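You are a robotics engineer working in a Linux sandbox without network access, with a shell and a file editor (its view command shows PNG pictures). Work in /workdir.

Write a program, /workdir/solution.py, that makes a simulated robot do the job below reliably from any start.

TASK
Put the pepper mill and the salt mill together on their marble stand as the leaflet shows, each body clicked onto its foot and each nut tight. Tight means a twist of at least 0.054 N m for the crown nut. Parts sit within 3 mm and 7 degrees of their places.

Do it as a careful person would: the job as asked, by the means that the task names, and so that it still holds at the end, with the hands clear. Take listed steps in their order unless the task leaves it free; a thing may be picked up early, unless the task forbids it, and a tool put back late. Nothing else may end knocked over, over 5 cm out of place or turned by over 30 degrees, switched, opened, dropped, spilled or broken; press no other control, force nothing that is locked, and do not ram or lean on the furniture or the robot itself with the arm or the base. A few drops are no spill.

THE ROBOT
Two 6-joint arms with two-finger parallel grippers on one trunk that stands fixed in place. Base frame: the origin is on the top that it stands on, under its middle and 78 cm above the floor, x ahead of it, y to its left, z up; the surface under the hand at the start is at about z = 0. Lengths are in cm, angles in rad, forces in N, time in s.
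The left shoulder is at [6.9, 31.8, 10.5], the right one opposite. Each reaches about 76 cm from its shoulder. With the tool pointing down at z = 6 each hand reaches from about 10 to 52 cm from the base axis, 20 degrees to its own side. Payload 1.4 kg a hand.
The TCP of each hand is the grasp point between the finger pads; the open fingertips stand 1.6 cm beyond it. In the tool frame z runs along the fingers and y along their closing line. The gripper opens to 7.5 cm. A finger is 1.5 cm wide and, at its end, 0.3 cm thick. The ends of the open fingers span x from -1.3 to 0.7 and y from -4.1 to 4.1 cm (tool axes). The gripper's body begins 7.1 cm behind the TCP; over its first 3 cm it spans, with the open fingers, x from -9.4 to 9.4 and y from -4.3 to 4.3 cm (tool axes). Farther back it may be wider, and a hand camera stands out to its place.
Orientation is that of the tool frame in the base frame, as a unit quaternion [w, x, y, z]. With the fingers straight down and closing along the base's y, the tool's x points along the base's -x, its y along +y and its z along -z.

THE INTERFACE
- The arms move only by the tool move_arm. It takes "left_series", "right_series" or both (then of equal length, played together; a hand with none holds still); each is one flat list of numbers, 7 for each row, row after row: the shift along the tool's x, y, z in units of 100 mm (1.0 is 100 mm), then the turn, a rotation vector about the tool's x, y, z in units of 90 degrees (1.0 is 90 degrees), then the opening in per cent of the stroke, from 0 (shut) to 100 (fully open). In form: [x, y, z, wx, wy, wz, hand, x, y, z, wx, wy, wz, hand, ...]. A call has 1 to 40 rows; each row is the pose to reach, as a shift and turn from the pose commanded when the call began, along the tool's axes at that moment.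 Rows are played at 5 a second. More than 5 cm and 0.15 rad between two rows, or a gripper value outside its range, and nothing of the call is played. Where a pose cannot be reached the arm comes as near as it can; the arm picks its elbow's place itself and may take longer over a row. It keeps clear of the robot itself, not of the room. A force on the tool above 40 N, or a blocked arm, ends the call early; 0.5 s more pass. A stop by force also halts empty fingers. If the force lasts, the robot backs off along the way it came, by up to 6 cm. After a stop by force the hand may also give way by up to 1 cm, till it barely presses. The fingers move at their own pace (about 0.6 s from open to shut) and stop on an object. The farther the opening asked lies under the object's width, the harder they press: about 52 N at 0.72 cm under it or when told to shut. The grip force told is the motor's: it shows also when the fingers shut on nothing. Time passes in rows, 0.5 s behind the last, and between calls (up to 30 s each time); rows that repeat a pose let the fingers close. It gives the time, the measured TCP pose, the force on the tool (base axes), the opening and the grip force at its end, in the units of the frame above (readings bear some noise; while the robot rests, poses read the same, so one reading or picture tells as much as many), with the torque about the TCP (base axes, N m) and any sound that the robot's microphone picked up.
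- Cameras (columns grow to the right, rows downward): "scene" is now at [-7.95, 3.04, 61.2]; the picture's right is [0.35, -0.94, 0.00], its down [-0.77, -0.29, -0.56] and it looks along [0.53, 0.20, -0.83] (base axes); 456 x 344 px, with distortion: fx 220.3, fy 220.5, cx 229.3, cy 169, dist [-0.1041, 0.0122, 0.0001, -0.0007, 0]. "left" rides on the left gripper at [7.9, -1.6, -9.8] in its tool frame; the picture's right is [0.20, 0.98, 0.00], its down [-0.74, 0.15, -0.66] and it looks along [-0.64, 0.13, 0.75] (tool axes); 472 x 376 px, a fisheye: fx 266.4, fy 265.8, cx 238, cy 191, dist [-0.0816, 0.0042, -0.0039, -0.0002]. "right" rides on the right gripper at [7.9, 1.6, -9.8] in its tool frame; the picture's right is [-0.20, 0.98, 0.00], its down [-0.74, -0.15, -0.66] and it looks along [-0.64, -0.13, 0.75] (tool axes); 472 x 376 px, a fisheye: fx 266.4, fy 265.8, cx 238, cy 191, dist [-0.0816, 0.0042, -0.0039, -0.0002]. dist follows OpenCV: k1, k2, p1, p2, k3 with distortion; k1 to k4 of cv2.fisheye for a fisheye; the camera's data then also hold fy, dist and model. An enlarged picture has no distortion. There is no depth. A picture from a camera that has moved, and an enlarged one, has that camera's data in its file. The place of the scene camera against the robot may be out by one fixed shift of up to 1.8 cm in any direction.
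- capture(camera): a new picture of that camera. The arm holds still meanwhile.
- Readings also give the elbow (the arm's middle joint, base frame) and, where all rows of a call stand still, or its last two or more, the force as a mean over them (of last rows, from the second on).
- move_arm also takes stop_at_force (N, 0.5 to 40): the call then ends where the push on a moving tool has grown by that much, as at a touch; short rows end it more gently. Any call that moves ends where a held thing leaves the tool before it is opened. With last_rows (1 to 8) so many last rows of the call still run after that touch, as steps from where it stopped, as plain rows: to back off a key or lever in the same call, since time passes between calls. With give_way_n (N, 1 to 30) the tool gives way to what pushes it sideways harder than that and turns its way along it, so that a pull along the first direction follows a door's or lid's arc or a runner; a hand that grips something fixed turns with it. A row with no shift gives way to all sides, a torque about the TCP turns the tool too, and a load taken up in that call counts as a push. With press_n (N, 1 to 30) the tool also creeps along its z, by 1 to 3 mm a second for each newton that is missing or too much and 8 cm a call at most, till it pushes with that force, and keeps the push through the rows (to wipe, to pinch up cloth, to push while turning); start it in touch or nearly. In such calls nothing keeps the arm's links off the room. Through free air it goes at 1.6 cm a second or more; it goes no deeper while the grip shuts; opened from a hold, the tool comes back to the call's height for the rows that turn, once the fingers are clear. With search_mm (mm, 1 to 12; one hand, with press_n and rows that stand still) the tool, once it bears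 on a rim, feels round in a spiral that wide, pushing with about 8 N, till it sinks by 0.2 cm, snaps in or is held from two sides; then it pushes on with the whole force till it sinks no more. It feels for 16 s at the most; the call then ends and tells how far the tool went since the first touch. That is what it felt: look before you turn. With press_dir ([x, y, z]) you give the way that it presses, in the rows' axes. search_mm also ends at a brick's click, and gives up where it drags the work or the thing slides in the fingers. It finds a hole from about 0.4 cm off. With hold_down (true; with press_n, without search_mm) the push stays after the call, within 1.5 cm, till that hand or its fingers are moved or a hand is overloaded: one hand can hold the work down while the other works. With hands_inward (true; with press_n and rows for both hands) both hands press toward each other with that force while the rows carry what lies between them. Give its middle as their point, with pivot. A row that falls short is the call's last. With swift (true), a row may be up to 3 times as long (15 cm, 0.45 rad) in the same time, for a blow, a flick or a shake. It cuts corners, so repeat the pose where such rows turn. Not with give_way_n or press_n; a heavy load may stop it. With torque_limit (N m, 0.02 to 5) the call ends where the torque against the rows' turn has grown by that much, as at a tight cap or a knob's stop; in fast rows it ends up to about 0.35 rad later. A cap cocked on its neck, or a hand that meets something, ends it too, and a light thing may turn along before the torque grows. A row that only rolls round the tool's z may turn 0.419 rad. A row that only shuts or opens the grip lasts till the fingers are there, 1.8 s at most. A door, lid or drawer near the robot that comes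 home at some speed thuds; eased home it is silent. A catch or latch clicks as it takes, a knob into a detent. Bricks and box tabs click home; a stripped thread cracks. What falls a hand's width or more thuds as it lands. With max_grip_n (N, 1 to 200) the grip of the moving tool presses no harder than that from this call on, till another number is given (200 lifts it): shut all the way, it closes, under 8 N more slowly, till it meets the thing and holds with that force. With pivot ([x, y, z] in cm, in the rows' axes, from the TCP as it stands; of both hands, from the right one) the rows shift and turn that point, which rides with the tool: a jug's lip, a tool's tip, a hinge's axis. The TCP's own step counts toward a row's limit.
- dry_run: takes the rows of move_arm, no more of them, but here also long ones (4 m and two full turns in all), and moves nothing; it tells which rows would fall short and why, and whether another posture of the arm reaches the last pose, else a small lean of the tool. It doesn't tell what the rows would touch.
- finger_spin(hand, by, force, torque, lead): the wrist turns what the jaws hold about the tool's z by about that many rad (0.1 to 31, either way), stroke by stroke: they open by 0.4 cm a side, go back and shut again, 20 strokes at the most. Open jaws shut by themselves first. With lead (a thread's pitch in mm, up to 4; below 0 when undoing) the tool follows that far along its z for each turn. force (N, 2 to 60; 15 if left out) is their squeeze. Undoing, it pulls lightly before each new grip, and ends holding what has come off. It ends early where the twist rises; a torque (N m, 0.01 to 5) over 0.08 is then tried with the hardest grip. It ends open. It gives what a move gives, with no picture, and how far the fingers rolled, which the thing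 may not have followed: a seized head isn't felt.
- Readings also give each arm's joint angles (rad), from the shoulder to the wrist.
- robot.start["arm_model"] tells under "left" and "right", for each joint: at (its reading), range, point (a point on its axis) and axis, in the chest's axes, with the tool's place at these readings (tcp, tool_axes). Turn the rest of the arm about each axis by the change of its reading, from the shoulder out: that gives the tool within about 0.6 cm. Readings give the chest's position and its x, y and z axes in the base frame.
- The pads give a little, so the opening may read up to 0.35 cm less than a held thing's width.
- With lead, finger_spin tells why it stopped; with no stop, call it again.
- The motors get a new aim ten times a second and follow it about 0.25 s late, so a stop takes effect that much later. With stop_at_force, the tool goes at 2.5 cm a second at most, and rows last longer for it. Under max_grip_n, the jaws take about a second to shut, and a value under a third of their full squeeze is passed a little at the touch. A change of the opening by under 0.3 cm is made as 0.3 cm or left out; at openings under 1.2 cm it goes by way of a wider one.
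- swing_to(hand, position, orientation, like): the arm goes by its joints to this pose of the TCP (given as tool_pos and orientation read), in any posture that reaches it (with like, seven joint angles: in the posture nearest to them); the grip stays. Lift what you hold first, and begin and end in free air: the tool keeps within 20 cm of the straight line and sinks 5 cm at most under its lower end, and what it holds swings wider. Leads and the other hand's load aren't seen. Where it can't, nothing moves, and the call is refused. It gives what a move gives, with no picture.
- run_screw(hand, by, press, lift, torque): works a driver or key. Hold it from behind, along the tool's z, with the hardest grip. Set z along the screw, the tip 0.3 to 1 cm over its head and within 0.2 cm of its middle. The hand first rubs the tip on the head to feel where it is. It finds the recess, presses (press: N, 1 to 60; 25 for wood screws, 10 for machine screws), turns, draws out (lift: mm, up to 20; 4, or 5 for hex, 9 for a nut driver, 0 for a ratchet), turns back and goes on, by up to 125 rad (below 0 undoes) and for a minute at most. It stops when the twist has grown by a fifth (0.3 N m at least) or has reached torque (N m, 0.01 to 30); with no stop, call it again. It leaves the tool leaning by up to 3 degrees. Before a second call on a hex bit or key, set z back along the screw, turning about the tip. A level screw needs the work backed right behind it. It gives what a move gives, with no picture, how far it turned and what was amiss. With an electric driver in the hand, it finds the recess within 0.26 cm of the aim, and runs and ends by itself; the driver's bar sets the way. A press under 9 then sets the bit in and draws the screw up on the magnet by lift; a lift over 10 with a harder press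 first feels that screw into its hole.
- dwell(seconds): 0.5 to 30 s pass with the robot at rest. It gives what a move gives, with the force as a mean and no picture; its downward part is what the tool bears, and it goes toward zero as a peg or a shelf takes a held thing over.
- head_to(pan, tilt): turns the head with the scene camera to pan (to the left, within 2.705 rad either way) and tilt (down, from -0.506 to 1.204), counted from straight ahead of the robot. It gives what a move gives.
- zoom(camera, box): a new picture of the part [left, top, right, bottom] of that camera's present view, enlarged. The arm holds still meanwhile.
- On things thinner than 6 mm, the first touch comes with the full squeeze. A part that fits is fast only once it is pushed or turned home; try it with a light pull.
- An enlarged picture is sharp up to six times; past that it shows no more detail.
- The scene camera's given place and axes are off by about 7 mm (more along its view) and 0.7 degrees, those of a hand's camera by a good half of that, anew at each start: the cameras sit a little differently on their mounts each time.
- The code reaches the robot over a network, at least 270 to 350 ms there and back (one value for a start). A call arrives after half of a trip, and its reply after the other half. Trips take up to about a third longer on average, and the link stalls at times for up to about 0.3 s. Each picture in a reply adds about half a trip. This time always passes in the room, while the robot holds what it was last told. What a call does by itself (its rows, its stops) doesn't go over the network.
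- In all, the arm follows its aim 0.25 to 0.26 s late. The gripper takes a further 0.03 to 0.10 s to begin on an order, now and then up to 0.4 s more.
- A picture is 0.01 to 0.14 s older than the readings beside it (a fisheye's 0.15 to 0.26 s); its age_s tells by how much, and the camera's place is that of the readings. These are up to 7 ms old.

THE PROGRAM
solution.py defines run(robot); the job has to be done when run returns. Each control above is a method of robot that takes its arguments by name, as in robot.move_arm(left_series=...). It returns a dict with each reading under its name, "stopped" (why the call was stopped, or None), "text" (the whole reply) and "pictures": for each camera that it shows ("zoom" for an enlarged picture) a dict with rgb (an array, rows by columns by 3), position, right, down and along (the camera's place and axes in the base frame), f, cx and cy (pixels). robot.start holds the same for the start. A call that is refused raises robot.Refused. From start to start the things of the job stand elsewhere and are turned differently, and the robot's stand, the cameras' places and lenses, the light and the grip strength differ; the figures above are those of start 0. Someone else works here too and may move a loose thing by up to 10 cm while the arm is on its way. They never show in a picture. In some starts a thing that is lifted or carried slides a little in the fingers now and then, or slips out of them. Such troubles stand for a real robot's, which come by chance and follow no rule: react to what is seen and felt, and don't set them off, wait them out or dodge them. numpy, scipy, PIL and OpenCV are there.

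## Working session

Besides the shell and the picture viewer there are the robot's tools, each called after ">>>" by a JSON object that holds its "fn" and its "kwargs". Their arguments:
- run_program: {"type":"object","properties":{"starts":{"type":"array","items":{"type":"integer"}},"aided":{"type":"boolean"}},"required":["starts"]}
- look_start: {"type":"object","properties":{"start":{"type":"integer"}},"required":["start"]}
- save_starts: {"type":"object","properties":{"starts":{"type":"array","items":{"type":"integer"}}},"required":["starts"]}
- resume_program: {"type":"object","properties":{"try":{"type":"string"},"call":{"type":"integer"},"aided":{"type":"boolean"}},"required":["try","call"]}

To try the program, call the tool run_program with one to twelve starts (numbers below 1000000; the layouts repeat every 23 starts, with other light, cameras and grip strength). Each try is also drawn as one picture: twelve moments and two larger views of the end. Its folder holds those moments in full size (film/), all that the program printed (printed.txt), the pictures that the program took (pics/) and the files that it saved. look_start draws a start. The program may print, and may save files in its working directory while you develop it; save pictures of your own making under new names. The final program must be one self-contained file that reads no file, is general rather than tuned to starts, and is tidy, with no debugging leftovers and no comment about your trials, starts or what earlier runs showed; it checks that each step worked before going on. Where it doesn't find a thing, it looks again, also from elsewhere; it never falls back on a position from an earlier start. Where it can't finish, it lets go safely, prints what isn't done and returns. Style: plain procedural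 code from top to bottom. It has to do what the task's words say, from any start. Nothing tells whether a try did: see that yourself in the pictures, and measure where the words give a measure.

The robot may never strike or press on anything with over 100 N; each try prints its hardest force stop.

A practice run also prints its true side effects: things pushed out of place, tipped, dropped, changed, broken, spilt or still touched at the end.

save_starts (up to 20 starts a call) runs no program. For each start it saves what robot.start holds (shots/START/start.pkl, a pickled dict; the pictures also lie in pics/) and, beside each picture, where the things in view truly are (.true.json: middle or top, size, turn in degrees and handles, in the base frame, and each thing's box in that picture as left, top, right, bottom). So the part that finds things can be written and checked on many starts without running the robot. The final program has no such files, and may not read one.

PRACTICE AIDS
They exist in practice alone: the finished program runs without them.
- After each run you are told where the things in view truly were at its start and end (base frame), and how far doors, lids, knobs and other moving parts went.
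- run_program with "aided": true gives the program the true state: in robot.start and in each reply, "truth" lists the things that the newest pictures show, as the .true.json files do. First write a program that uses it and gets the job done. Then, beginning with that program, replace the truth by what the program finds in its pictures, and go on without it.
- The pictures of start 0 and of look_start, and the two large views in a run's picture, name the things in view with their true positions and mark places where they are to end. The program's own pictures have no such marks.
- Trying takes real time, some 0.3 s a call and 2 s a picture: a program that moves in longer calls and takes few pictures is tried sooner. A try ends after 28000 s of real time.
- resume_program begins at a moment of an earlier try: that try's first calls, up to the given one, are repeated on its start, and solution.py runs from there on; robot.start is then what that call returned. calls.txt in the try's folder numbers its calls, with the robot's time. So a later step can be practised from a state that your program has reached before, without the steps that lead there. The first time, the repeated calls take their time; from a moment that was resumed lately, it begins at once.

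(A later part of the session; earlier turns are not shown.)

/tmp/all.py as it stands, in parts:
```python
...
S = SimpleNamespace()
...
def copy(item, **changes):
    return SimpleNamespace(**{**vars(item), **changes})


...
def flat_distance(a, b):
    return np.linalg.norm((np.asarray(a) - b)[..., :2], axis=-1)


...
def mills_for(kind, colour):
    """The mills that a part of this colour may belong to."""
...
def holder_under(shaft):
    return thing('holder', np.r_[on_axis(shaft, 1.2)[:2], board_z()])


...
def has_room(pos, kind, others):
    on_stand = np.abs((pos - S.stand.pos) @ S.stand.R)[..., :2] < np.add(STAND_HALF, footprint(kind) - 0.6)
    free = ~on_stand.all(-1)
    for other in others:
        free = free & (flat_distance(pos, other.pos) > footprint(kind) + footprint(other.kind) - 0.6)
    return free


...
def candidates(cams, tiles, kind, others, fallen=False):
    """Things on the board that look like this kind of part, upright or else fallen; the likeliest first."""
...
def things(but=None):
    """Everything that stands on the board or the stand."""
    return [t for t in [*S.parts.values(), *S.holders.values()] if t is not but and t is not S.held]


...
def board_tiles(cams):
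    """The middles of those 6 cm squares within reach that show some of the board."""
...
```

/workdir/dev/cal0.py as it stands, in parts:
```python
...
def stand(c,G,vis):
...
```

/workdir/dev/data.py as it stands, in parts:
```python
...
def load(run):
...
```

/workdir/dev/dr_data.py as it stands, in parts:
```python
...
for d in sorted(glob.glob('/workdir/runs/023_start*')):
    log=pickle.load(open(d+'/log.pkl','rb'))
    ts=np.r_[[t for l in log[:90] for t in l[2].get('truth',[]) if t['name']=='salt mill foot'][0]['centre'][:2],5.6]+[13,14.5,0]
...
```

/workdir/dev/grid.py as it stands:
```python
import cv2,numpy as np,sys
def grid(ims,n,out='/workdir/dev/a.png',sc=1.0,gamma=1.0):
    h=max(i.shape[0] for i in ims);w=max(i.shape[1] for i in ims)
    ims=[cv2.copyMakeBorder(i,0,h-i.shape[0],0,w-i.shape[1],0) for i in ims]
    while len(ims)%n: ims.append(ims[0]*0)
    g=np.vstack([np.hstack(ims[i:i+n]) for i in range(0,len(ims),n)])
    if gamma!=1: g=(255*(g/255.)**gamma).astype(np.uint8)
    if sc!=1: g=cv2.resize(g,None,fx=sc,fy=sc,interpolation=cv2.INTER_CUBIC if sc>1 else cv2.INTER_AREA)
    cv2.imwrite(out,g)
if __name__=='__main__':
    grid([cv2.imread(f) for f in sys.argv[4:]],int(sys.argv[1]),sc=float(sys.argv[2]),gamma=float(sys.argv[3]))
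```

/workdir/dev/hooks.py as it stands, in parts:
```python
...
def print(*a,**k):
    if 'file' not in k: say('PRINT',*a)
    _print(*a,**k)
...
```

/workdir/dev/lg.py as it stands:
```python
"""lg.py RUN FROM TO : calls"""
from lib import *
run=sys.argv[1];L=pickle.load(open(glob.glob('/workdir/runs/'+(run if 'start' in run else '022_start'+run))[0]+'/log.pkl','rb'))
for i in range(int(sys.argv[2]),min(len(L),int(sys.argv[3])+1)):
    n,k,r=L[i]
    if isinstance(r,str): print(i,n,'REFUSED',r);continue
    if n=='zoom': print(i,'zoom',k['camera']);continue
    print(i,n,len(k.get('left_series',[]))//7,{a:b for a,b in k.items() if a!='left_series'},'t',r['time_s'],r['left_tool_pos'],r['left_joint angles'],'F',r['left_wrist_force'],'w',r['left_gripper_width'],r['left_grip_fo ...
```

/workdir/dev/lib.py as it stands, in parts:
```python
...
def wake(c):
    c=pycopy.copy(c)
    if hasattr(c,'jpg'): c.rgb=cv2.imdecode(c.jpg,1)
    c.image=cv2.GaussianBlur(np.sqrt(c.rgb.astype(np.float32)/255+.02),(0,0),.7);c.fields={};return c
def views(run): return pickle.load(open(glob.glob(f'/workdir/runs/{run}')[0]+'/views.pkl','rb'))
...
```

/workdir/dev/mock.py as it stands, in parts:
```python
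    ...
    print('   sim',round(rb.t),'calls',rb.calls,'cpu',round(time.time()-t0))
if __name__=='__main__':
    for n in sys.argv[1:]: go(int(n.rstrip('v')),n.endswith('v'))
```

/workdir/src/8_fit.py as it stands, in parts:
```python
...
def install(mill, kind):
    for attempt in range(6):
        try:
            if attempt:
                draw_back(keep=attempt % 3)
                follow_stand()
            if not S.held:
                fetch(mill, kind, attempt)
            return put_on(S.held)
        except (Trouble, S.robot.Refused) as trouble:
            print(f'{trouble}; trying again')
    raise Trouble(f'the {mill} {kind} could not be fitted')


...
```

```bash
cd /workdir; for s in 57 59 61 62 65 71 73; do echo ==== $s; awk '/TOPPLED the .* shaft/{f=1} /could not be fitted/{f=0} f' runs/027_start$s/trace.txt | grep -v "stroke\|trim\|dip\|== picked.*None\|survey" | cut -c1-150 | sed 's/score/sc/; s/; trying again//' | head -14; done
```

```text
==== 57
[82 203s] PRINT TOPPLED the salt shaft
[104 269s] study shaft [ 4.92 13.48  0.01] axis [ 0.01 -0.01  1.  ] sc 0.34 s 0.88 | E[-0.08 -0.13  0.01] y-89 t0 L-1.9
[108 278s] study shaft [-15.35  39.37  -0.04] axis [0.05 0.27 0.96] sc 0.16 s 0.22 | E[-20.22  27.07  -0.23] y-89 t0 L-1.9
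[110 283s] sight shaft d [ 0.02  1.28 -0.  ] z 0.04 s 0.38 off [ 1.02  4.52 -2.45] | E[-20.18  28.34  -0.23] y-89 t0 L-1.9
[110 283s] PRINT the salt shaft is not where it was
[132 347s] study shaft [ 4.91 13.48  0.  ] axis [ 0.01 -0.    1.  ] sc 0.29 s 0.88 | E[-0.1  -0.13  0.  ] y-89 t0 L-1.9
[136 356s] study shaft [ 8.43 15.04 -0.03] axis [-0.17 -0.17  0.97] sc 0.14 s 0.35 | E[ 2.51  0.6  -0.18] y-89 t0 L-1.9
[140 364s] study shaft [ 8.37 15.1  -0.04] axis [-0.23 -0.12  0.97] sc 0.14 s 0.4 | E[ 2.16  0.93 -0.21] y-89 t0 L-1.9
[144 402s] study shaft [-11.64  25.31  -0.84] axis [-0.7   0.71 -0.04] sc 0.18 s 0.25 | E[-20.25  15.21  -6.06] y-89 t0 L-1.9
[146 409s] sight shaft d [1.33 0.61 0.02] z 0.05 s 0.58 off [ 4.85  0.47 -2.44] | E[ 3.87  1.04 -0.19] y-89 t0 L-1.9
[146 409s] PRINT the salt shaft is not where it was
[168 475s] study shaft [ 5.01 13.48  0.01] axis [ 0.01 -0.    1.  ] sc 0.31 s 0.89 | E[ 0.03 -0.11  0.  ] y-89 t0 L-1.9
[172 483s] study shaft [ 8.66 27.74 -0.04] axis [ 0.07 -0.26  0.96] sc 0.14 s 0.23 | E[ 3.9  12.84 -0.23] y-89 t0 L-1.9
[176 491s] study shaft [ 8.58 27.57 -0.09] axis [-0.03 -0.44  0.9 ] sc 0.14 s 0.21 | E[ 3.34 11.79 -0.61] y-89 t0 L-1.9
==== 59
[112 291s] PRINT TOPPLED the pepper shaft
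[134 356s] study shaft [ -3.89 -15.     0.02] axis [-0.    0.01  1.  ] sc 0.28 s 0.92 | E[-0.08  0.22  0.02] y-90 t0 L-1.9
[138 365s] study shaft [ 4.7  13.94 -0.06] axis [-0.21  0.25  0.95] sc 0.23 s 0.25 | E[9.45 9.87 3.98] y-71 t111 L-3.2
[142 373s] study shaft [ 4.7  13.97 -0.06] axis [-0.2   0.27  0.94] sc 0.23 s 0.27 | E[ 9.49 10.01  3.95] y-71 t111 L-3.2
[146 411s] study shaft [ 2.79 24.18 -0.96] axis [-0.51  0.84 -0.16] sc 0.25 s 0.23 | E[ 6.   23.11 -2.45] y-71 t111 L-3.2
[150 418s] study shaft [ 6.74 15.59 -1.01] axis [ 0.09 -0.97 -0.22] sc 0.21 s 0.46 | E[13.    5.44 -2.8 ] y-71 t111 L-3.2
[154 427s] study shaft [  0.1 -14.8  -0.8] axis [0.5  0.87 0.  ] sc 0.21 s 0.34 | E[ 6.4   4.74 -5.78] y-90 t0 L-1.9
[158 435s] study shaft [ 2.6  15.33 -0.73] axis [ 0.36 -0.93  0.07] sc 0.17 s 0.31 | E[10.2   5.39 -1.09] y-71 t111 L-3.2
[160 440s] sight shaft d [0.29 0.02 0.04] z 0.09 s 0.33 off [ 2.03  3.24 -2.23] | E[9.78 9.9  4.02] y-71 t111 L-3.2
[160 440s] PRINT the pepper shaft is not where it was
[182 505s] study shaft [ -3.69 -14.9    0.03] axis [-0.    0.01  1.  ] sc 0.29 s 0.91 | E[0.11 0.33 0.03] y-90 t0 L-1.9
[186 514s] study shaft [ 4.69 13.84 -0.06] axis [-0.21  0.25  0.95] sc 0.25 s 0.26 | E[9.41 9.78 3.97] y-71 t111 L-3.2
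[190 522s] study shaft [ 4.71 13.87 -0.06] axis [-0.21  0.28  0.94] sc 0.25 s 0.29 | E[9.46 9.96 3.93] y-71 t111 L-3.2
[194 560s] study shaft [ 3.15 25.73 -0.8 ] axis [-0.45  0.89 -0.  ] sc 0.23 s 0.31 | E[ 6.69 24.9  -1.51] y-71 t111 L-3.2
==== 61
[79 188s] PRINT TOPPLED the salt shaft
[101 252s] study shaft [ 4.91 13.91 -0.02] axis [0.01 0.27 0.96] sc 0.31 s 0.78 | E[-0.1  -0.05 -0.3 ] y-86 t15 L-1.9
[105 259s] study shaft [ 7.24 26.22 -0.01] axis [-0.16  0.02  0.99] sc 0.2 s 0.3 | E[ 1.37 11.02 -0.18] y-86 t15 L-1.9
[107 264s] sight shaft d [-1.94  1.06  0.01] z 0.02 s 0.49 off [ 0.43  3.8  -2.29] | E[-0.46 12.01 -0.15] y-86 t15 L-1.9
[107 264s] PRINT the salt shaft is not where it was
[129 327s] study shaft [ 4.81 13.9  -0.02] axis [0.   0.26 0.96] sc 0.29 s 0.77 | E[-0.22 -0.06 -0.3 ] y-86 t15 L-1.9
[133 334s] study shaft [ 7.62 25.73 -0.04] axis [ 0.12 -0.27  0.95] sc 0.23 s 0.27 | E[ 3.14  9.09 -0.37] y-86 t15 L-1.9
[137 342s] study shaft [ 7.39 25.79 -0.02] axis [-0.1  -0.2   0.97] sc 0.23 s 0.34 | E[ 1.8   9.51 -0.25] y-86 t15 L-1.9
[141 379s] study shaft [-11.2   30.33  -1.15] axis [-0.5   0.79 -0.35] sc 0.2 s 0.37 | E[-18.79  18.95  -8.02] y-86 t15 L-1.9
[145 387s] study shaft [ 6.35 11.9  -0.94] axis [ 0.24  0.96 -0.15] sc 0.17 s 0.43 | E[ 2.51  1.41 -6.78] y-86 t15 L-1.9
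[149 394s] study shaft [-11.86  24.58  -1.06] axis [-0.56  0.78 -0.26] sc 0.15 s 0.35 | E[-19.77  13.15  -7.48] y-86 t15 L-1.9
[153 402s] study shaft [ 6.4   8.73 -0.95] axis [ 0.2  -0.97 -0.15] sc 0.14 s 0.39 | E[  2.42 -11.38  -6.81] y-86 t15 L-1.9
[155 406s] sight shaft d [-0.74 -2.07 -0.05] z 0.0 s 0.33 off [ 1.97 -4.83 -2.97] | E[ 2.54  6.85 -0.49] y-86 t15 L-1.9
[155 406s] PRINT the salt shaft is not where it was
==== 62
[80 194s] PRINT TOPPLED the pepper shaft
[102 259s] study shaft [ -3.5  -15.09   0.02] axis [-0.    0.01  1.  ] sc 0.42 s 0.91 | E[0.03 0.21 0.02] y-90 t0 L-1.9
[106 267s] study shaft [ 4.52 13.87 -0.05] axis [-0.17  0.26  0.95] sc 0.22 s 0.33 | E[ 3.95 10.31 -1.5 ] y-89 t0 L-0.8
[108 272s] sight shaft d [ 1.47 -1.6   0.03] z 0.08 s 0.45 off [ 2.78  1.81 -2.07] | E[ 5.53  8.68 -1.45] y-89 t0 L-0.8
[108 272s] PRINT the pepper shaft is not where it was
[130 339s] study shaft [ -3.39 -15.1    0.03] axis [0.   0.01 1.  ] sc 0.4 s 0.91 | E[0.14 0.2  0.03] y-90 t0 L-1.9
[134 347s] study shaft [ 4.42 14.09 -0.05] axis [-0.17  0.28  0.95] sc 0.25 s 0.34 | E[ 3.84 10.6  -1.52] y-89 t0 L-0.8
[138 356s] study shaft [ 4.41 14.1  -0.05] axis [-0.18  0.29  0.94] sc 0.25 s 0.33 | E[ 3.79 10.66 -1.55] y-89 t0 L-0.8
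[142 393s] study shaft [ 2.39 24.45 -0.74] axis [-0.51  0.85  0.07] sc 0.25 s 0.27 | E[ 0.34 23.92 -6.61] y-89 t0 L-0.8
[146 401s] study shaft [-11.44  29.75  -0.81] axis [-1.    0.   -0.01] sc 0.24 s 0.39 | E[-15.9   25.25  -7.05] y-89 t0 L-0.8
[150 408s] study shaft [ 6.18 18.64 -1.01] axis [ 0.37  0.9  -0.21] sc 0.24 s 0.53 | E[ 8.47 18.2  -8.27] y-89 t0 L-0.8
[154 418s] study shaft [ -0.11 -15.46  -0.86] axis [ 0.96 -0.26 -0.06] sc 0.23 s 0.36 | E[ 8.2  -1.67 -6.14] y-90 t0 L-1.9
[156 426s] sight shaft d [ 0.33  0.03 -0.07] z -0.01 s 0.24 off [ 1.75  3.43 -2.46] | E[ 5.36  6.2  -0.85] y-98 t44 L-0.5
[156 426s] PRINT the pepper shaft is not where it was
==== 65
[84 207s] PRINT TOPPLED the pepper shaft
[106 273s] study shaft [ -3.8  -15.1    0.03] axis [0.   0.01 1.  ] sc 0.33 s 0.94 | E[0.08 0.11 0.03] y-90 t0 L-1.9
[110 284s] study shaft [-15.33  41.71  -0.02] axis [0.08 0.21 0.97] sc 0.19 s 0.25 | E[-13.74  43.6    3.35] y135 t99 L-0.9
[112 288s] sight shaft d [0.54 1.51 0.01] z 0.04 s 0.52 off [ 1.62  4.93 -2.51] | E[-13.19  45.1    3.35] y135 t99 L-0.9
[112 288s] PRINT the pepper shaft is not where it was
[134 357s] study shaft [ -3.79 -15.     0.02] axis [0. 0. 1.] sc 0.33 s 0.94 | E[0.09 0.2  0.02] y-90 t0 L-1.9
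[138 367s] study shaft [ 8.56 28.11 -0.03] axis [ 0.17 -0.19  0.97] sc 0.19 s 0.21 | E[10.66 28.13  3.31] y135 t99 L-0.9
[142 376s] study shaft [ 8.62 28.16 -0.04] axis [ 0.23 -0.14  0.96] sc 0.19 s 0.24 | E[11.05 28.4   3.27] y135 t99 L-0.9
[146 414s] study shaft [ 2.72 24.16 -0.95] axis [-0.68  0.71 -0.15] sc 0.21 s 0.38 | E[ 0.56 28.62 -3.22] y135 t99 L-0.9
[150 423s] study shaft [  0.5  -14.76  -0.87] axis [ 0.6   0.8  -0.06] sc 0.18 s 0.35 | E[ 7.35  4.45 -6.18] y-90 t0 L-1.9
[154 432s] study shaft [ 2.7  16.98 -0.86] axis [-0.61  0.79 -0.06] sc 0.16 s 0.23 | E[ 0.93 21.82 -2.67] y135 t99 L-0.9
[156 438s] sight shaft d [-0.31 -1.72  0.05] z 0.08 s 0.32 off [ 2.56 -3.45 -2.2 ] | E[10.08 26.12  3.33] y135 t99 L-0.9
[156 438s] PRINT the pepper shaft is not where it was
[178 503s] study shaft [ -3.8  -15.1    0.03] axis [-0.    0.01  1.  ] sc 0.34 s 0.94 | E[0.08 0.11 0.03] y-90 t0 L-1.9
==== 71
[77 182s] PRINT TOPPLED the pepper shaft
[99 245s] study shaft [ -3.9  -15.09   0.02] axis [-0.    0.01  1.  ] sc 0.4 s 0.91 | E[0.   0.14 0.02] y-90 t0 L-1.9
[103 255s] study shaft [-16.96  34.92  -0.03] axis [0.04 0.23 0.97] sc 0.25 s 0.26 | E[-6.58 18.44  6.14] y163 t94 L-3.3
[105 260s] sight shaft d [ 1.97  1.01 -0.01] z 0.01 s 0.18 off [ 2.5   4.34 -2.48] | E[-4.31 19.18  6.16] y163 t94 L-3.3
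[105 260s] PRINT the pepper shaft is not where it was
[127 322s] study shaft [ -3.89 -15.09   0.03] axis [-0.    0.01  1.  ] sc 0.47 s 0.92 | E[0.01 0.13 0.03] y-90 t0 L-1.9
[131 331s] study shaft [-10.    18.2   -0.01] axis [0.1  0.   0.99] sc 0.19 s 0.4 | E[0.78 0.64 6.27] y163 t94 L-3.3
[135 339s] study shaft [-9.93 18.17 -0.02] axis [ 0.17 -0.03  0.99] sc 0.19 s 0.37 | E[1.19 0.46 6.21] y163 t94 L-3.3
[139 377s] study shaft [ 3.46 24.85 -0.93] axis [-0.75  0.65 -0.13] sc 0.34 s 0.33 | E[ 9.94 10.61 -0.3 ] y163 t94 L-3.3
[143 385s] study shaft [-10.94  29.93  -0.77] axis [-1.   -0.01  0.03] sc 0.3 s 0.32 | E[-5.74 12.3   0.67] y163 t94 L-3.3
[147 393s] study shaft [-11.8   25.08  -0.65] axis [-0.86  0.48  0.15] sc 0.26 s 0.22 | E[-5.91  9.87  1.38] y163 t94 L-3.3
[151 401s] study shaft [-8.98 20.52 -0.88] axis [-0.34 -0.94 -0.07] sc 0.24 s 0.72 | E[-0.39 -1.74  0.05] y163 t94 L-3.3
[151 401s] plan [180. -55.] yaw -110
[153 406s] sight shaft d [0.43 1.82 0.1 ] z 1.37 s 0.96 off [ 0.28  1.85 -3.28] | E[-0.07  0.13  0.06] y163 t94 L-3.3
==== 73
[82 202s] PRINT TOPPLED the salt shaft
[104 265s] study shaft [ 4.71 13.9   0.01] axis [ 0.01 -0.01  1.  ] sc 0.26 s 0.92 | E[-0.13  0.23  0.01] y-90 t0 L-1.9
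[108 273s] study shaft [-19.83  39.02  -0.03] axis [-0.03  0.22  0.97] sc 0.16 s 0.3 | E[-24.59  26.73  -0.15] y-90 t0 L-1.9
[110 278s] sight shaft d [-0.16  0.89 -0.01] z 0.01 s 0.42 off [ 0.99  4.27 -2.73] | E[-24.72  27.61  -0.16] y-90 t0 L-1.9
[110 278s] PRINT the salt shaft is not where it was
[132 344s] study shaft [ 4.7  13.79  0.01] axis [ 0.   -0.01  1.  ] sc 0.35 s 0.92 | E[-0.14  0.12  0.01] y-90 t0 L-1.9
[136 351s] study shaft [ 9.76 29.01 -0.04] axis [0.17 0.21 0.96] sc 0.17 s 0.25 | E[ 5.89 16.37 -0.22] y-90 t0 L-1.9
[140 359s] study shaft [ 9.88 29.1  -0.09] axis [0.28 0.3  0.91] sc 0.17 s 0.23 | E[ 6.58 16.91 -0.54] y-90 t0 L-1.9
[144 397s] study shaft [-12.11  24.48  -0.81] axis [-0.72  0.69 -0.  ] sc 0.18 s 0.38 | E[-20.45  14.5   -5.83] y-90 t0 L-1.9
[144 397s] PRINT there is no room to grip the salt shaft
[165 462s] study shaft [ 4.81 13.7   0.  ] axis [ 0.01 -0.01  1.  ] sc 0.33 s 0.92 | E[-0.02  0.02  0.  ] y-90 t0 L-1.9
[169 499s] study shaft [ 6.27 16.72 -0.86] axis [ 0.12  0.99 -0.05] sc 0.2 s 0.43 | E[ 2.09  8.01 -6.13] y-90 t0 L-1.9
[173 507s] study shaft [-11.82  19.24  -0.67] axis [-0.53  0.84  0.13] sc 0.19 s 0.32 | E[-19.23   9.98  -5.03] y-90 t0 L-1.9
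[177 515s] study shaft [-11.68  25.    -0.98] axis [-0.69  0.71 -0.18] sc 0.17 s 0.3 | E[-19.82  15.08  -6.88] y-90 t0 L-1.9
```

```bash
cd /workdir; grep -h "== picked the .* shaft" runs/02[467]_start*/trace.txt | awk '{print $8,$9}' | sort | uniq -c; for k in spring nut ring foot head body; do echo $k $(grep -h "== picked the .* $k True" runs/02[467]_start*/trace.txt | awk '{print $9}' | sort -n | sed -n '1p;2p;$p'); done; grep -A3 "^\[15[1-9]\|^\[2[0-9][0-9]" runs/027_start71/trace.txt | grep "sight shaft\|picked\|plan" | cut -c1-150 | head -24; cd dev; python3 lg.py 027_start59 76 82 | cut -c1-220
```

```text
      1 0.41 heading
      5 0.48 heading
     12 0.49 heading
     15 0.5 heading
      7 0.51 heading
      1 0.52 heading
      1 0.53 heading
      1 None 0.33
      3 None 1.62
      3 None 3.96
      8 None 3.98
      9 None 4.0
      6 None 4.01
      1 None 4.02
      1 None 4.03
      1 None 7.49
      1 None 7.51
      2 True 0.48
      4 True 0.49
      5 True 0.5
      5 True 0.51
      3 True 0.52
spring 1.08 1.08 1.15
nut 1.58 1.58 1.62
ring 3.01 3.02 3.12
foot 4.83 4.83 4.9
head 4.93 4.95 4.99
body 4.44 4.45 4.56
[151 401s] plan [180. -55.] yaw -110
[153 406s] sight shaft d [0.43 1.82 0.1 ] z 1.37 s 0.96 off [ 0.28  1.85 -3.28] | E[-0.07  0.13  0.06] y163 t94 L-3.3
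[155 409s] sight shaft d [0.07 0.13 0.02] z 1.39 s 0.89 off [ 0.15  0.17 -0.06] | E[-0.    0.26  0.08] y163 t94 L-3.3
[157 419s] == picked the pepper shaft None 1.62 heading 68
[206 564s] sight shaft d [ 1.8   0.1  -0.04] z -0.01 s 0.15 off [ 2.33  3.28 -2.79] | E[-4.69 18.43  6.13] y177 t94 L-3.0
[206 564s] == picked the pepper shaft None 3.96 heading 85
[252 702s] plan [180. -55.] yaw -111
[254 707s] sight shaft d [0.35 0.5  0.02] z 1.28 s 0.96 off [ 0.    0.52 -3.44] | E[ 0.12  0.48 -0.12] y177 t94 L-3.0
[256 710s] sight shaft d [-0.12 -0.15  0.1 ] z 1.38 s 0.89 off [-0.18 -0.24 -0.08] | E[0.   0.32 0.08] y177 t94 L-3.0
[259 723s] == picked the pepper shaft None 1.62 heading 67
[306 864s] plan [180. -65.] yaw -110
76 zoom left
77 move_arm 3 {'max_grip_n': 25} t 191.3 [45.21, 39.66, 11.87] [-0.204, 0.415, 0.0, 1.333, 1.211, 1.894, 1.115] F [-0.1, 0.1, 0.5] w 0.33 23.5 []
78 move_arm 3 {} t 192.9 [45.21, 39.67, 11.88] [-0.204, 0.415, 0.0, 1.332, 1.211, 1.894, 1.115] F [-0.5, 0.2, -0.5] w 1.74 0.0 []
79 move_arm 16 {} t 197.2 [21.88, 33.28, 24.5] [-0.248, -0.494, 0.0, 1.696, 1.51, 1.552, 0.089] F [0.9, -1.5, 2.6] w 1.74 0.1 []
80 move_arm 13 {} t 200.7 [25.22, 54.74, 24.45] [-0.923, 0.023, 0.0, 1.33, 1.356, 1.566, 0.079] F [-1.2, -3.0, -2.8] w 1.74 0.0 []
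81 zoom scene
82 move_arm 22 {} t 206.7 [15.74, 18.25, 22.1] [0.799, -0.487, 0.0, 1.785, 1.515, 1.522, 0.089] F [1.6, -0.1, 1.3] w 1.74 0.1 []
```

```bash
cd /workdir/dev; cat lib.py; cat ev_fall.py; cat mock2.py; ls ../runs/026_start57 | head -30
```

```text
import sys,glob,pickle,numpy as np,cv2,copy as pycopy
from types import SimpleNamespace as NS
exec(compile(''.join(open(f).read() for f in sorted(glob.glob('/workdir/src/*.py'))),'src','exec'),globals())
from grid import grid as montage
np.set_printoptions(precision=2,suppress=True,linewidth=200)
def wake(c):
    c=pycopy.copy(c)
    if hasattr(c,'jpg'): c.rgb=cv2.imdecode(c.jpg,1)
    c.image=cv2.GaussianBlur(np.sqrt(c.rgb.astype(np.float32)/255+.02),(0,0),.7);c.fields={};return c
def views(run): return pickle.load(open(glob.glob(f'/workdir/runs/{run}')[0]+'/views.pkl','rb'))
def draw(cam,items,others=(),text='',size=440,around=None,dots=True):
    lo=np.zeros(2);span=cam.size.max()
    if around is not None:
        X,r=around;span=2*r*cam.focal[0]/np.linalg.norm(X-cam.pos);lo=project(cam,X)-span/2
    k=size/span;M=np.array([[k,0,-k*lo[0]],[0,k,-k*lo[1]]])
    im=cv2.warpAffine(np.ascontiguousarray((255*(cam.rgb[:,:,::-1]/255.)**0.75).astype(np.uint8)),M,(size,size),flags=cv2.INTER_CUBIC)
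    for it,col in zip(items,[(0,255,0),(255,0,255),(0,255,255),(255,255,0),(0,0,255)]*9):
        if not dots: break
        for u,v in np.round((project(cam,outline(cam,it,list(items)+list(others))[:,:3])-lo)*k).astype(int):
            if 0<=u<size and 0<=v<size: im[v:v+2,u:u+2]=col
    cv2.putText(im,text,(4,16),0,0.5,(0,0,255),1);return im
from lib import *
import time
D=pickle.load(open('drops.pkl','rb'))
def true_axis(t):
    return t['tilt']
for a in sys.argv[1:]:
    run,kind=a.split(':');v=D[run,kind]
    vars(S).update(pickle.loads(v.post));cams=[wake(c) for c in v.cams[:7]];S.holders=dict(enumerate(S.holders))
    t0=time.time();tiles=board_tiles(cams)
    T=[t for t in v.truth if kind in t['name'] and 'holder' not in t['name'] and (kind!='ring' or 'burr' in t['name'])]
    others=things()
    C=candidates(cams,tiles,kind,others,True)
    print(a,len(tiles),'tiles',round(time.time()-t0),'s',[((np.array(t['centre'])-v.ts).round(1),t['tilt']) for t in T])
    ims=[]
    for c in C[:5]:
        p=(on_axis(c,height(kind)/2)-S.stand.pos)@S.stand.R+v.ts;t=min(T,key=lambda t:np.linalg.norm(p-t['centre']))
        print('   ',round(c.score,2),'lying' if lying(c) else 'up   ',round(np.arctan2(c.R[1,2],c.R[0,2])/DEG),p-v.ts,mills_for(kind,c.colour),'TRUE'+str((p-t['centre']).round(1))+str(t['tilt']) if np.linalg.norm(p-t['centre'])<(2.5 if kind=='shaft' else 1.5) else '')
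    pickle.dump(C,open(f'/tmp/C_{run}_{kind}.pkl','wb'))
from mock import *
rng=np.random.default_rng(int(sys.argv[1]))
for i in range(int(sys.argv[2])):
    kind=['shaft','ring','shaft','spring','shaft','body','shaft','nut'][i%8];mill=rng.choice(['pepper','salt']).item()
    d={'shaft':(-5,-5+10*(mill=='salt')-2*(mill=='salt')+8*(mill!='salt')),'ring':(0,0),'spring':(3,-2),'body':(-3,0),'nut':(2,-2)}[kind]
    if kind=='shaft': d=(-6,4) if mill=='salt' else (-12,-1)
    go(rng.choice([0,2,6,8,11,15,21]).item(),True,(mill,kind,int(rng.integers(360)),*d))
calls.txt
ck_0025_pfoot.pkl
ck_0074_sfoot.pkl
ck_0099_pshaft.pkl
ck_0127_sshaft.pkl
ck_0155_pring.pkl
ck_0180_sring.pkl
ck_0204_pspring.pkl
ck_0228_sspring.pkl
ck_0252_pbody.pkl
ck_0280_sbody.pkl
ck_0308_phead.pkl
ck_0336_shead.pkl
ck_0383_pnut.pkl
ck_0438_snut.pkl
film
film.png
log.pkl
pics
printed.txt
solution.py
trace.txt
views.pkl
```

```bash
cd /workdir/dev; cat > ev_survey.py <<'E'
from lib import *
import time
def first_survey(d):
    ck=sorted(glob.glob(d+'/ck_*'))[0];n=int(ck.split('ck_')[1][:4])
    vars(S).update(pickle.load(open(ck,'rb')));S.holders={}
    V=[v for v in pickle.load(open(d+'/views.pkl','rb')) if v.fn=='look' and v.n>n][:7]
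    truth=[]
    for c in pickle.load(open(d+'/log.pkl','rb'))[:V[-1].n+1]:
        if isinstance(c[2],dict) and 'truth' in c[2]:
            truth=c[2]['truth']+[t for t in truth if not any(t['name']==u['name'] and np.linalg.norm(np.subtract(t['centre'],u['centre']))<1 for u in c[2]['truth'])]
    return [wake(v.cams[0]) for v in V],truth
if __name__=='__main__':
  for d in sorted(sum((glob.glob(f'/workdir/runs/{a}') for a in sys.argv[1:]),[])):
    cams,truth=first_survey(d);tiles=board_tiles(cams)
    ts=np.r_[np.round((S.stand.pos[:2]-[39.5,30.2])/5)*5+[39.5,30.2],5.6];out=d[-11:]
    for kind in ('body','foot','head','ring','shaft','spring','nut'):
        C=candidates(cams,tiles,kind,things());l=[]
        for c in C[:5]:
            p=(c.pos-S.stand.pos)@S.stand.R+ts;t=min(truth,key=lambda t:flat_distance(p,t['centre']))
            lab=t['name'].split()[-1] if flat_distance(p,t['centre'])<(2 if kind=='shaft' else 1.3) else '-'
            if has_room(c.pos,kind,things()): l.append(f"{'*' if lab==kind else lab[:3]}{int(100*c.score)}")
        out+=f' |{kind[:3]} '+' '.join(l[:4])
        if kind in('spring','nut'): continue
        for part in C:
            mills=[m for m in mills_for(kind,part.colour) if (m,kind) not in S.parts]
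            if mills and has_room(part.pos,kind,things()):
                S.parts[mills[0],kind]=copy(part,mill=mills[0])
                if kind=='shaft': S.holders[mills[0]]=holder_under(part)
    print(out,flush=True)
E
export OMP_NUM_THREADS=1; (timeout 560 python3 ev_survey.py '026_*' > /tmp/e1.txt 2>&1 & timeout 560 python3 ev_survey.py '024_*' > /tmp/e2.txt 2>&1; wait); cat /tmp/e1.txt /tmp/e2.txt
```

```text
026_start55 |bod *36 *36 *34 *34 |foo *45 *45 *38 hea33 |hea *48 *44 *43 *40 |rin *47 *37 sha29 sha23 |sha *37 *28 *28 *27 |spr *46 *43 -28 -26 |nut *45 *44 -30 spr29
026_start57 |bod *39 *39 *34 *26 |foo *43 *43 *42 *39 |hea *43 *35 *34 *32 |rin *58 *43 sha25 -24 |sha *36 *36 *33 *29 |spr *44 *38 -29 |nut *45 *45 spr29 -26
026_start58 |bod *42 *42 *37 *37 |foo *42 *42 *41 *41 |hea *43 *37 *37 *36 |rin *63 *42 sha30 sha26 |sha *37 *37 *37 *32 |spr *39 *32 -21 |nut *39 *39 -30 -30
026_start59 |bod *39 *35 *35 *29 |foo *44 *44 *43 -26 |hea *41 *40 *40 *39 |rin *53 *50 -29 sha27 |sha *31 *30 *30 *28 |spr *47 *46 -33 -28 |nut *49 *42 -29 spr28
026_start61 |bod *50 *50 *47 *47 |foo *46 *46 *44 *34 |hea *44 *38 *36 *35 |rin *48 *45 -28 sha22 |sha *29 *26 *26 -22 |spr *42 *37 -25 |nut *45 *43 -29 -29
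026_start62 |bod *36 *31 *31 *31 |foo *49 *49 *42 *42 |hea *40 *40 *39 *32 |rin *65 *41 sha25 sha25 |sha *36 *35 *35 *35 |spr *33 *30 -26 -20 |nut *34 *34 -33 -32
026_start65 |bod *44 *44 *33 *33 |foo *45 *43 *41 *41 |hea *48 *39 *33 *32 |rin *53 *47 sha24 sha21 |sha *33 *31 *31 -17 |spr *43 *34 -18 -18 |nut *40 *39 spr27 spr23
026_start67 |bod *49 *49 *42 *42 |foo *44 *44 *41 *41 |hea *53 *34 *34 *33 |rin *49 *49 sha30 sha21 |sha *40 *31 *31 -15 |spr *47 *38 -20 |nut *50 *29 spr26 spr20
026_start71 |bod *40 *34 *34 *30 |foo *46 *46 *43 *37 |hea *42 *41 *37 *34 |rin *56 *45 sha29 *25 |sha *42 *42 *41 *27 |spr *44 *42 *26 -21 |nut *43 *42 -31 spr29
026_start72 |bod *39 *39 *31 *31 |foo *46 *43 *43 -26 |hea *44 *40 *39 *38 |rin *44 *43 sha24 sha22 |sha *34 *32 *32 *18 |spr *40 *39 -24 -24 |nut *42 *41 spr27 spr26
026_start73 |bod *41 *41 *36 *31 |foo *48 *47 *45 *45 |hea *41 *41 *40 *39 |rin *52 *50 sha27 sha26 |sha *39 *39 *35 -21 |spr *45 *44 *26 -26 |nut *50 *49 spr31 spr30
024_start39 |bod *37 *36 *35 *35 |foo *47 *47 *43 *43 |hea *40 *40 *39 *34 |rin *56 *42 sha27 sha26 |sha *38 *36 *36 *36 |spr *38 *37 -29 -26 |nut *40 *38 spr28 -26
024_start42 |bod *46 *46 *40 *40 |foo *49 *48 *42 *42 |hea *45 *40 *31 *31 |rin *65 *50 sha24 sha23 |sha *35 *35 *34 -18 |spr *39 *37 -20 |nut *50 *43 spr27 spr25
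024_start44 |bod *52 *52 *50 *50 |foo *45 *45 *41 *41 |hea *52 *39 *37 *37 |rin *52 *51 sha30 sha22 |sha *41 *33 *33 -18 |spr *48 *45 nut26 -21 |nut *45 *42 spr30 spr25
024_start46 |bod *36 *33 *33 *27 |foo *48 *44 *44 -24 |hea *40 *40 *37 *37 |rin *58 *47 sha28 sha28 |sha *39 *39 *35 -19 |spr *43 *40 -28 -26 |nut *46 *41 spr28 spr26
024_start48 |bod *39 *36 *36 *30 |foo *45 *45 *42 *33 |hea *38 *34 *33 *32 |rin *56 *44 sha27 sha24 |sha *43 *43 *35 *29 |spr *41 *40 *24 |nut *39 *39 -26 -26
024_start49 |bod *30 *30 *27 *27 |foo *45 *45 *44 -29 |hea *42 *42 *38 *37 |rin *47 *43 sha26 sha22 |sha *33 *31 *31 *28 |spr *45 *43 *30 -23 |nut *45 *45 spr30 -29
024_start50 |bod *41 *41 *30 *29 |foo *47 *47 *45 *42 |hea *40 *39 *39 *37 |rin *48 *44 sha28 sha23 |sha *36 *32 *32 *31 |spr *41 *40 -23 -22 |nut *41 *40 spr29 -29
024_start51 |bod *32 *32 *30 *26 |foo *44 *44 *42 *42 |hea *43 *39 *37 *36 |rin *46 *44 sha25 sha22 |sha *30 *29 *29 *23 |spr *43 *41 *28 -25 |nut *46 *42 -29 -28
024_start52 |bod *39 *39 *38 *38 |foo *46 *46 *43 *43 |hea *40 *40 *37 *34 |rin *53 *50 sha28 sha28 |sha *40 *35 *35 *25 |spr *46 *45 -28 -27 |nut *46 *40 spr30 spr25
024_start54 |bod *50 *50 *42 *42 |foo *44 *44 *41 *41 |hea *49 *38 *38 *38 |rin *53 *52 sha27 sha21 |sha *35 *29 *29 *19 |spr *50 *42 -22 |nut *45 *35 spr30 -24
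```

```bash
cd /workdir/dev; python3 lg.py 027_start62 540 553 | cut -c1-200; grep "^\[55[0-2]" ../runs/027_start62/trace.txt | cut -c1-150; python3 lg.py 027_start65 476 482 | cut -c1-300; grep "^\[48[01]" ../runs/027_start65/trace.txt | cut -c1-400; grep -h "study ring\|picked the .* ring" ../runs/027_start{54,57,67,72}/trace.txt | cut -c1-140; cat see.py | head -20
```

```text
540 move_arm 22 {} t 1429.9 [22.41, 49.72, 8.71] [-0.993, -0.23, 0.0, 2.189, 0.876, 1.197, -0.855] F [0.8, -0.6, 1.3] w 3.38 0.1 []
541 zoom left
542 move_arm 6 {} t 1432.8 [21.87, 49.41, 7.09] [-1.007, -0.234, 0.0, 2.255, 0.824, 1.192, -0.866] F [-1.0, -1.2, 9.6] w 3.38 0.7 []
543 zoom left
544 move_arm 2 {} t 1434.7 [21.88, 49.39, 7.07] [-1.009, -0.234, 0.0, 2.255, 0.822, 1.19, -0.85] F [-2.5, -1.9, 8.3] w 3.38 1.2 []
545 zoom left
546 move_arm 2 {} t 1436.6 [21.98, 49.31, 7.05] [-1.005, -0.234, 0.0, 2.257, 0.82, 1.187, -0.857] F [-3.4, -3.0, 10.6] w 3.38 0.9 []
547 zoom left
548 move_arm 2 {} t 1438.5 [22.01, 49.29, 7.06] [-1.004, -0.236, 0.0, 2.257, 0.819, 1.189, -0.848] F [-3.3, 0.5, 9.3] w 3.38 0.5 []
549 move_arm 13 {} t 1441.9 [22.11, 49.33, 7.14] [-1.004, -0.236, 0.0, 2.255, 0.817, 1.189, -0.834] F [-1.3, 0.0, 2.3] w 3.38 0.3 []
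550 move_arm 13 {} t 1445.3 [22.54, 49.97, 7.38] [-1.004, -0.237, 0.0, 2.253, 0.784, 1.187, -0.831] F [-0.3, -0.6, 0.8] w 3.38 0.3 []
551 move_arm 5 {} t 1447.2 [22.5, 50.03, 7.24] [-1.004, -0.227, 0.0, 2.25, 0.787, 1.19, -0.831] F [-2.4, -2.2, 6.4] w 3.38 0.6 []
552 move_arm 3 {'max_grip_n': 25} t 1450.1 [22.7, 49.87, 7.43] [-1.004, -0.229, 0.0, 2.244, 0.794, 1.178, -0.827] F [-0.5, 0.7, 0.3] w 0.0 27.1 []
553 move_arm 3 {} t 1451.7 [22.71, 49.85, 7.43] [-1.002, -0.227, 0.0, 2.243, 0.794, 1.178, -0.827] F [-0.4, -1.0, 0.0] w 1.4 0.0 []
[550 1445s] trim [0.35 0.61] -> [-0.2 -0.1] 2
[551 1447s] dip 0.77 0.12
[552 1450s] == picked the salt nut None 0.0 heading 4
[552 1450s] PRINT the salt nut was not gripped; trying again
476 move_arm 7 {} t 1370.1 [25.56, 40.09, 9.03] [-0.243, -0.429, 0.0, 2.33, 0.93, 2.105, 1.087] F [2.7, 0.4, 1.6] w 1.07 19.2 []
477 move_arm 9 {} t 1372.8 [25.4, 40.12, 5.64] [-0.244, -0.405, 0.0, 2.452, 0.791, 2.107, 1.089] F [-1.9, 0.1, 4.4] w 1.07 18.9 []
478 move_arm 3 {} t 1374.6 [25.4, 40.21, 5.67] [-0.246, -0.405, 0.0, 2.45, 0.791, 2.107, 1.087] F [-0.3, -0.2, -0.8] w 2.58 0.0 []
479 move_arm 5 {} t 1376.5 [25.2, 38.27, 8.5] [-0.148, -0.435, 0.0, 2.349, 0.979, 2.129, 1.197] F [-0.3, 2.2, -1.8] w 2.58 0.1 []
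480 move_arm 40 {} t 1381.2 [21.46, 38.18, 9.99] [-0.026, -0.414, 0.0, 2.309, 1.093, 2.121, 0.248] F [0.3, 1.2, 1.5] w 2.98 0.1 []
481 swing_to 0 {'hand': 'left', 'position': [21.45920264451021, 38.17480142984203, 9.993715113488548], 'orientation': [np.float64(0.10277079207815668), np.float64(-0.15189330122110103), np.float64(0.9476719384221169), np.float64(0.2613130047798069)]} t 1382.4 [21.45, 38.21, 10.0] [-0.026, -0.414, 0.
482 move_arm 10 {} t 1385.4 [21.96, 39.19, 25.2] [-0.525, -0.487, 0.0, 1.689, 1.421, 1.571, 0.012] F [0.1, -1.4, -1.9] w 2.98 0.0 []
[481 1382s] == picked the salt spring None 2.98 heading 13
[481 1382s] PRINT a pose is out of reach; trying again
[102 231s] == picked the salt ring True 3.08 heading -87
[128 312s] == picked the salt ring None 4.97 heading -85
[154 389s] study ring [-14.2   -3.99  -0.7 ] axis [-0.    0.03  1.  ] score 0.23 s 0.48 | E[-0.17  0.12 -0.2 ] y-5 t90 L-2.7
[158 422s] study ring [-13.92  -4.09  -0.39] axis [0.09 1.   0.  ] score 0.44 s 0.99 | E[0.1  0.02 0.11] y-5 t90 L-2.7
[166 448s] == picked the salt ring True 3.02 heading 86
[349 986s] == picked the pepper ring True 3.12 heading 124
[375 1059s] == picked the pepper ring None 5.0 heading -3
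[401 1125s] study ring [-9.21 29.21 -0.7 ] axis [-0.05  0.02  1.  ] score 0.32 s 0.52 | E[-0.31  0.18 -0.3 ] y48 t90 L-2.7
[405 1150s] study ring [-9.6  28.5  -0.41] axis [ 0.74 -0.67 -0.01] score 0.4 s 0.96 | E[-0.7  -0.53 -0.01] y48 t90 L-2.7
[412 1171s] == picked the pepper ring False 3.06 heading -42
[426 1218s] == picked the pepper ring True 3.02 heading 100
[104 235s] == picked the salt ring True 3.08 heading -91
[130 315s] == picked the salt ring None 5.08 heading 3
[156 391s] study ring [-9.49 -2.79 -0.7 ] axis [0.02 0.03 1.  ] score 0.23 s 0.45 | E[-0.11  0.38 -0.3 ] y-42 t90 L-2.1
[160 421s] study ring [-9.49 -3.11 -0.39] axis [-0.68 -0.73  0.03] score 0.46 s 0.98 | E[-0.11  0.06  0.01] y-42 t90 L-2.1
[167 439s] == picked the salt ring True 3.08 heading -133
[108 240s] == picked the salt ring True 3.08 heading -84
[134 322s] == picked the salt ring None 4.97 heading 6
[160 396s] study ring [-12.6  -7.6  -0.7] axis [0.01 0.   1.  ] score 0.23 s 0.42 | E[-0.31  0.41 -0.3 ] y158 t90 L-2.6
[164 426s] study ring [-12.38  -7.91  -0.4 ] axis [-0.4  -0.92  0.04] score 0.38 s 0.92 | E[-0.09  0.11 -0.  ] y158 t90 L-2.6
[170 443s] == picked the salt ring False 3.08 heading 69
[182 494s] == picked the salt ring True 3.1 heading 100
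"""see.py COLS RADIUS RUN:N,N.. : logged fits -> dev/a.png (radius 0 = whole picture; trailing r = raw; h/s = only hand/scene)"""
from lib import *
import os
ims=[];rad=float(sys.argv[2]);size=int(os.environ.get('SZ',400))
for a in sys.argv[3:]:
    run,ns=a.split(':');V=views(run if 'start' in run else '022_start'+run)
    for n in ns.split(','):
        k=int(n.rstrip('rhs'));v=[v for v in V if v.n==k][-1]
        if v.fn=='look':
            ims.append(draw(wake(v.cams[0]),[],[],f'{run} {n}',size));continue
        vars(S).update(pickle.loads(v.post));part=S.parts[v.key]
        items=[part]+(visible_stack(part)+[S.stand] if v.fn=='watch' else [])
        for j,c in enumerate(v.cams):
            if ('h' in n and j==1) or ('s' in n and j==0): continue
            ims.append(draw(wake(c),items,things(part),f'{run} {n} {part.kind} {getattr(part,"support",0):.2f}',size,(on_axis(part,min(1.5,height(part.kind)/2)),rad) if rad else None,'r' not in n))
montage(ims,int(sys.argv[1]))
```

```bash
cd /workdir/dev; python3 - <<'E'
import pickle,glob
L=pickle.load(open('../runs/027_start65/log.pkl','rb'))
print(L[480][2]['text'][:900])
n=0
for d in sorted(glob.glob('../runs/02[467]_*')):
    try: L=pickle.load(open(d+'/log.pkl','rb'))
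    except Exception as e: continue
    for i,c in enumerate(L):
        if isinstance(c[2],dict) and 'out of reach' in c[2].get('text',''):
            t=c[2]['text'];k=t.index('out of reach');print(d[-11:],i,len(c[1].get('left_series',[]))//7,t[max(0,k-60):k+160].replace('\n','|'),c[2]['left_joint angles'])
E
```

```text
time_s: 1381.2
left_tool_pos: [21.46, 38.18, 9.99]
left_orientation: [0.103, -0.152, 0.948, 0.261]
left_wrist_force: [0.3, 1.2, 1.5]
left_wrist_torque: [0.04, -0.06, 0.04]
left_gripper_width: 2.98
left_grip_force: 0.1
left_joint angles: [-0.026, -0.414, 0.0, 2.309, 1.093, 2.121, 0.248]
left_elbow: [-2.59, 29.8, 34.7]
left hand out of reach, approached as far as the arm can: row 18 (row 18: the arm would meet the robot's body; short by 0.3 cm and 0.14 rad)
right_tool_pos: [39.58, -29.44, 12.6]
right_orientation: [-0.013, 0.004, 1.0, 0.005]
right_wrist_force: [0.3, 0.3, -0.8]
right_wrist_torque: [0.01, -0.03, 0.01]
right_gripper_width: 7.5
right_grip_force: 0.1
right_joint angles: [0.009, 0.45, 0.0, 1.272, 1.445, 1.56, 0.017]
right_elbow: [19.5, -29.9, 34.27]
left joints allow a turn about the tool's z of: [0.0, -1.92]
chest position: [0.0, -0.02, 10.49]
chest axes: [[1.0, 0.0, 0.0], [0.0,
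027_start61 544 4  1.038, -0.243]|left_elbow: [-5.71, 26.79, 32.81]|left hand out of reach, approached as far as the arm can: row 2 (row 2: the arm would meet the robot's body; short by 2.8 cm and 0.105 rad)|right_tool_pos: [39.81, -29.39 [-0.265, -0.567, 0.0, 2.583, 0.208, 1.038, -0.243]
027_start65 480 40 93, 2.121, 0.248]|left_elbow: [-2.59, 29.8, 34.7]|left hand out of reach, approached as far as the arm can: row 18 (row 18: the arm would meet the robot's body; short by 0.3 cm and 0.14 rad)|right_tool_pos: [39.58, -29.4 [-0.026, -0.414, 0.0, 2.309, 1.093, 2.121, 0.248]
```

```bash
cd /workdir; cat dev/ed.py; cat dev/mock.py; cat dev/mk.sh; cat dev/t_all.py
```

```text
def sub(f,a,b,n=1):
    s=open(f).read();assert s.count(a)>=1,(f,a);open(f,'w').write(s.replace(a,b) if n==0 else s.replace(a,b,n))
def between(f,a,b,new):
    s=open(f).read();i=s.index(a);j=s.index(b,i) if b else len(s);open(f,'w').write(s[:i]+new+s[j:])
"""mock.py START.. : run the planning of src/*.py on a kinematic robot with perfect sight"""
import sys,glob,pickle,json,numpy as np,time
from types import SimpleNamespace as NS
src=''.join(open(f).read() for f in sorted(glob.glob('/workdir/src/*.py')))
T={'body':[(43.5,51.2),(43.5,15)],'foot':[(35,51.2),(26.5,15.7)],'head':[(43.5,59.4),(35,59.4)],'ring':[(26,59.7),(26.5,24.7)],'shaft':[(44.5,43.8),(35.7,15)],'spring':[(28.5,53.7),(28.5,48.2)],'nut':[(23.3,53.7),(23.3,48.2)]}
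def go(n,verbose,fall=None):
    g={};exec(compile(src,'src','exec'),g);m=NS(**g);S=m.S
    start=pickle.load(open(f'/workdir/shots/{n}/start.pkl','rb'))
    th=json.load(open(glob.glob(f'/workdir/shots/{n}/pics/*scene*.true.json')[0]))['things']
    off=np.array([t['centre'][:2] for t in th if t['name']=='salt mill foot'][0])-T['foot'][1]
    class Robot:
        class Refused(Exception): pass
        t=0;w=7.5;calls=0
        def reply(s):
            q=s.q;P=m.chain(q)[0]
            return {'left_joint angles':[q[0],q[1],0,*q[2:]],'left_tool_pos':P,'left_gripper_width':s.w,'left_grip_force':10,'left_wrist_force':[0,0,0],'left_wrist_torque':[0,0,0],'text':'snap','stopped':None}
        def swing_to(s,**k): s.aim=s.q.copy();return s.reply()
        def move_arm(s,left_series,**k):
            P0,R0=m.chain(s.aim)[:2];s.calls+=1;s.t+=.9
            for r in np.reshape(left_series,(-1,7)):
                a=m.joints_for(P0+R0@r[:3]*10,R0@m.rot(r[3:6]*np.pi/2),s.aim,m.chain);s.aim=a;s.t+=.2
                s.q=np.clip(s.q,a+m.DROOP-m.FRICTION,a+m.DROOP+m.FRICTION)
                s.w=max(r[6]*.075,m.GRIP[s.kind].width if hasattr(s,'kind') else 0)
            return s.reply()
    rb=Robot();rb.start=start;rb.q=np.array(start['left_joint angles'])[m.JOINTS];rb.aim=rb.q.copy()
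    g['say']=lambda *a:None;g['DEV']=NS(last={'left_wrist_torque':0,'left_wrist_force':0})
    g['calibrate_mount']=lambda:None
    def find_stand(z):
        S.stand=m.thing('stand',[39.5+off[0],30.2+off[1],5.6]);return S.stand
    g['find_stand']=find_stand;g['calibrate_scene']=lambda *a:0
    def sight_stand(*a): S.sights.append(0);return True
    g['sight_stand']=sight_stand
    g['look']=lambda *a,**k:NS(pos=np.zeros(3),R=np.eye(3))
    g['best_shift']=lambda *a:(np.zeros(3),1);g['find_lean']=lambda *a:0;g['refine']=lambda *a:0
    g['board_tiles']=lambda *a:[]
    g['candidates']=lambda cams,tiles,kind,others:[m.thing(kind,[*(np.array(p)+off),3.6],colour=i,fitted=False,clicked=False,fitting=None) for i,p in enumerate(T[kind])]
    g['mills_for']=lambda kind,c:[m.MILLS[c]]
    def sight_loose(part,reach): rb.kind=part.kind;rb.t+=1.5;return True
    g['sight_loose']=sight_loose
    def watch(part,reach):
        rb.t+=3;part.support=1
        if part is S.held: m.carried(part)
        elif part.kind=='nut': m.suppose_at(part,12.2)
        if part is S.held: return
        m.hold(part)
    g['watch']=watch
    out=[]
    pg=g['plan_grasp']
    def plan_grasp(part,ways):
        r=pg(part,ways);h,t=r;gap=m.clearance([m.grasp_pose(part,h,t),m.hover_pose(part,h,t)],m.GRIP[part.kind].opening,m.obstacles(part))
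        out.append(f'\n {part.mill[0]}{part.kind:7} turn {(h-m.bearing(part.pos)*(not m.lying(part)))/m.DEG:4.0f} tilt {t/m.DEG:.0f} gap {gap:.1f}');return r
    g['plan_grasp']=plan_grasp
    pf=g['plan_fitting']
    def plan_fitting(part):
        R=pf(part);ro,gap=m.room_at(part,[m.pose_holding(part,m.on_mill(part.mill,l),R) for l in np.linspace(m.arrival_level(part),m.LEVEL[part.kind]+.5,4)])
        out.append(f'| fit {m.heading_of(R)/m.DEG:4.0f} room {ro:.2f} gap {gap:.1f}');return R
    g['plan_fitting']=plan_fitting
    ft=g['free_turn']
    def free_turn(*a):
        r=ft(*a);out.append(f'ft {r/m.DEG:.0f}');return r
    g['free_turn']=free_turn
    tr=g['travel'];pl=g['play'];top=[0]
    def play(aims,*a,**k):
        top[0]=max([top[0]]+[m.chain(q)[0][2] for q in aims]);return pl(aims,*a,**k)
    g['play']=play
    def travel(*a):
        top[0]=0;tr(*a);out.append(f'z{top[0]:.0f}')
    g['travel']=travel
    if fall:
        mill,kind,yaw,dx,dy=fall;ins=g['install'];lr=g['lay_ready']
        def lay_ready(part):
            t=time.time();lr(part);out.append(f'LAID {(part.home[0]-S.stand.pos).round(1)[:2]} yaw {np.arctan2(*part.home[2][1::-1])/m.DEG:.0f} {time.time()-t:.0f}s')
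        g['lay_ready']=lay_ready
        def install(a,b):
            if not S.parts: m.survey(0)
            p=S.parts[a,b]
            if (a,b)!=(mill,kind): m.suppose_at(p,m.LEVEL[b]);p.fitted=True;return
            l=m.on_its_side(b,p.pos+[dx,dy,0],yaw*m.DEG);p.pos,p.R=l.pos,l.R
            try: g['fetch'](a,b,0);g['put_on'](p)
            except m.Trouble as t: out.append(f'TROUBLE {t}')
            raise KeyboardInterrupt
        g['install']=install
        try: g['run'](rb)
        except KeyboardInterrupt: print(n,fall,' '.join(out).replace('\n',''));return
    t0=time.time();print(n,off,end=' ');g['run'](rb)
    if verbose: print(' '.join(out))
    print('   sim',round(rb.t),'calls',rb.calls,'cpu',round(time.time()-t0))
if __name__=='__main__':
    for n in sys.argv[1:]: go(int(n.rstrip('v')),n.endswith('v'))
#!/bin/bash
# mk.sh TEST [checkpoint.pkl]
cd /workdir; cat src/*.py dev/hooks.py > solution.py
if [ -n "$2" ]; then python3 -c "
import gzip,base64,re;print('CK=',base64.b64encode(gzip.compress(open('$2','rb').read())));print('DEV.base=',int(re.search(r'ck_(\d+)','$2').group(1)))" >> solution.py; fi
cat dev/$1.py >> solution.py; python3 -m py_compile solution.py; date
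_run=run
def run(robot):
    try:
        if 'CK' in globals():
            tap=Tap(robot);restore(tap,CK)
            globals()['get_ready']=lambda r:None
            _i=install
            globals()['install']=lambda m,k:None if (m,k) in S.parts and S.parts[m,k].fitted else _i(m,k)
            _run(tap)
        else: _run(Tap(robot))
    except Exception: say(traceback.format_exc());raise
    finally: say('real',round(time.time()-DEV.t0),'cpu',round(time.process_time()));dump()
```

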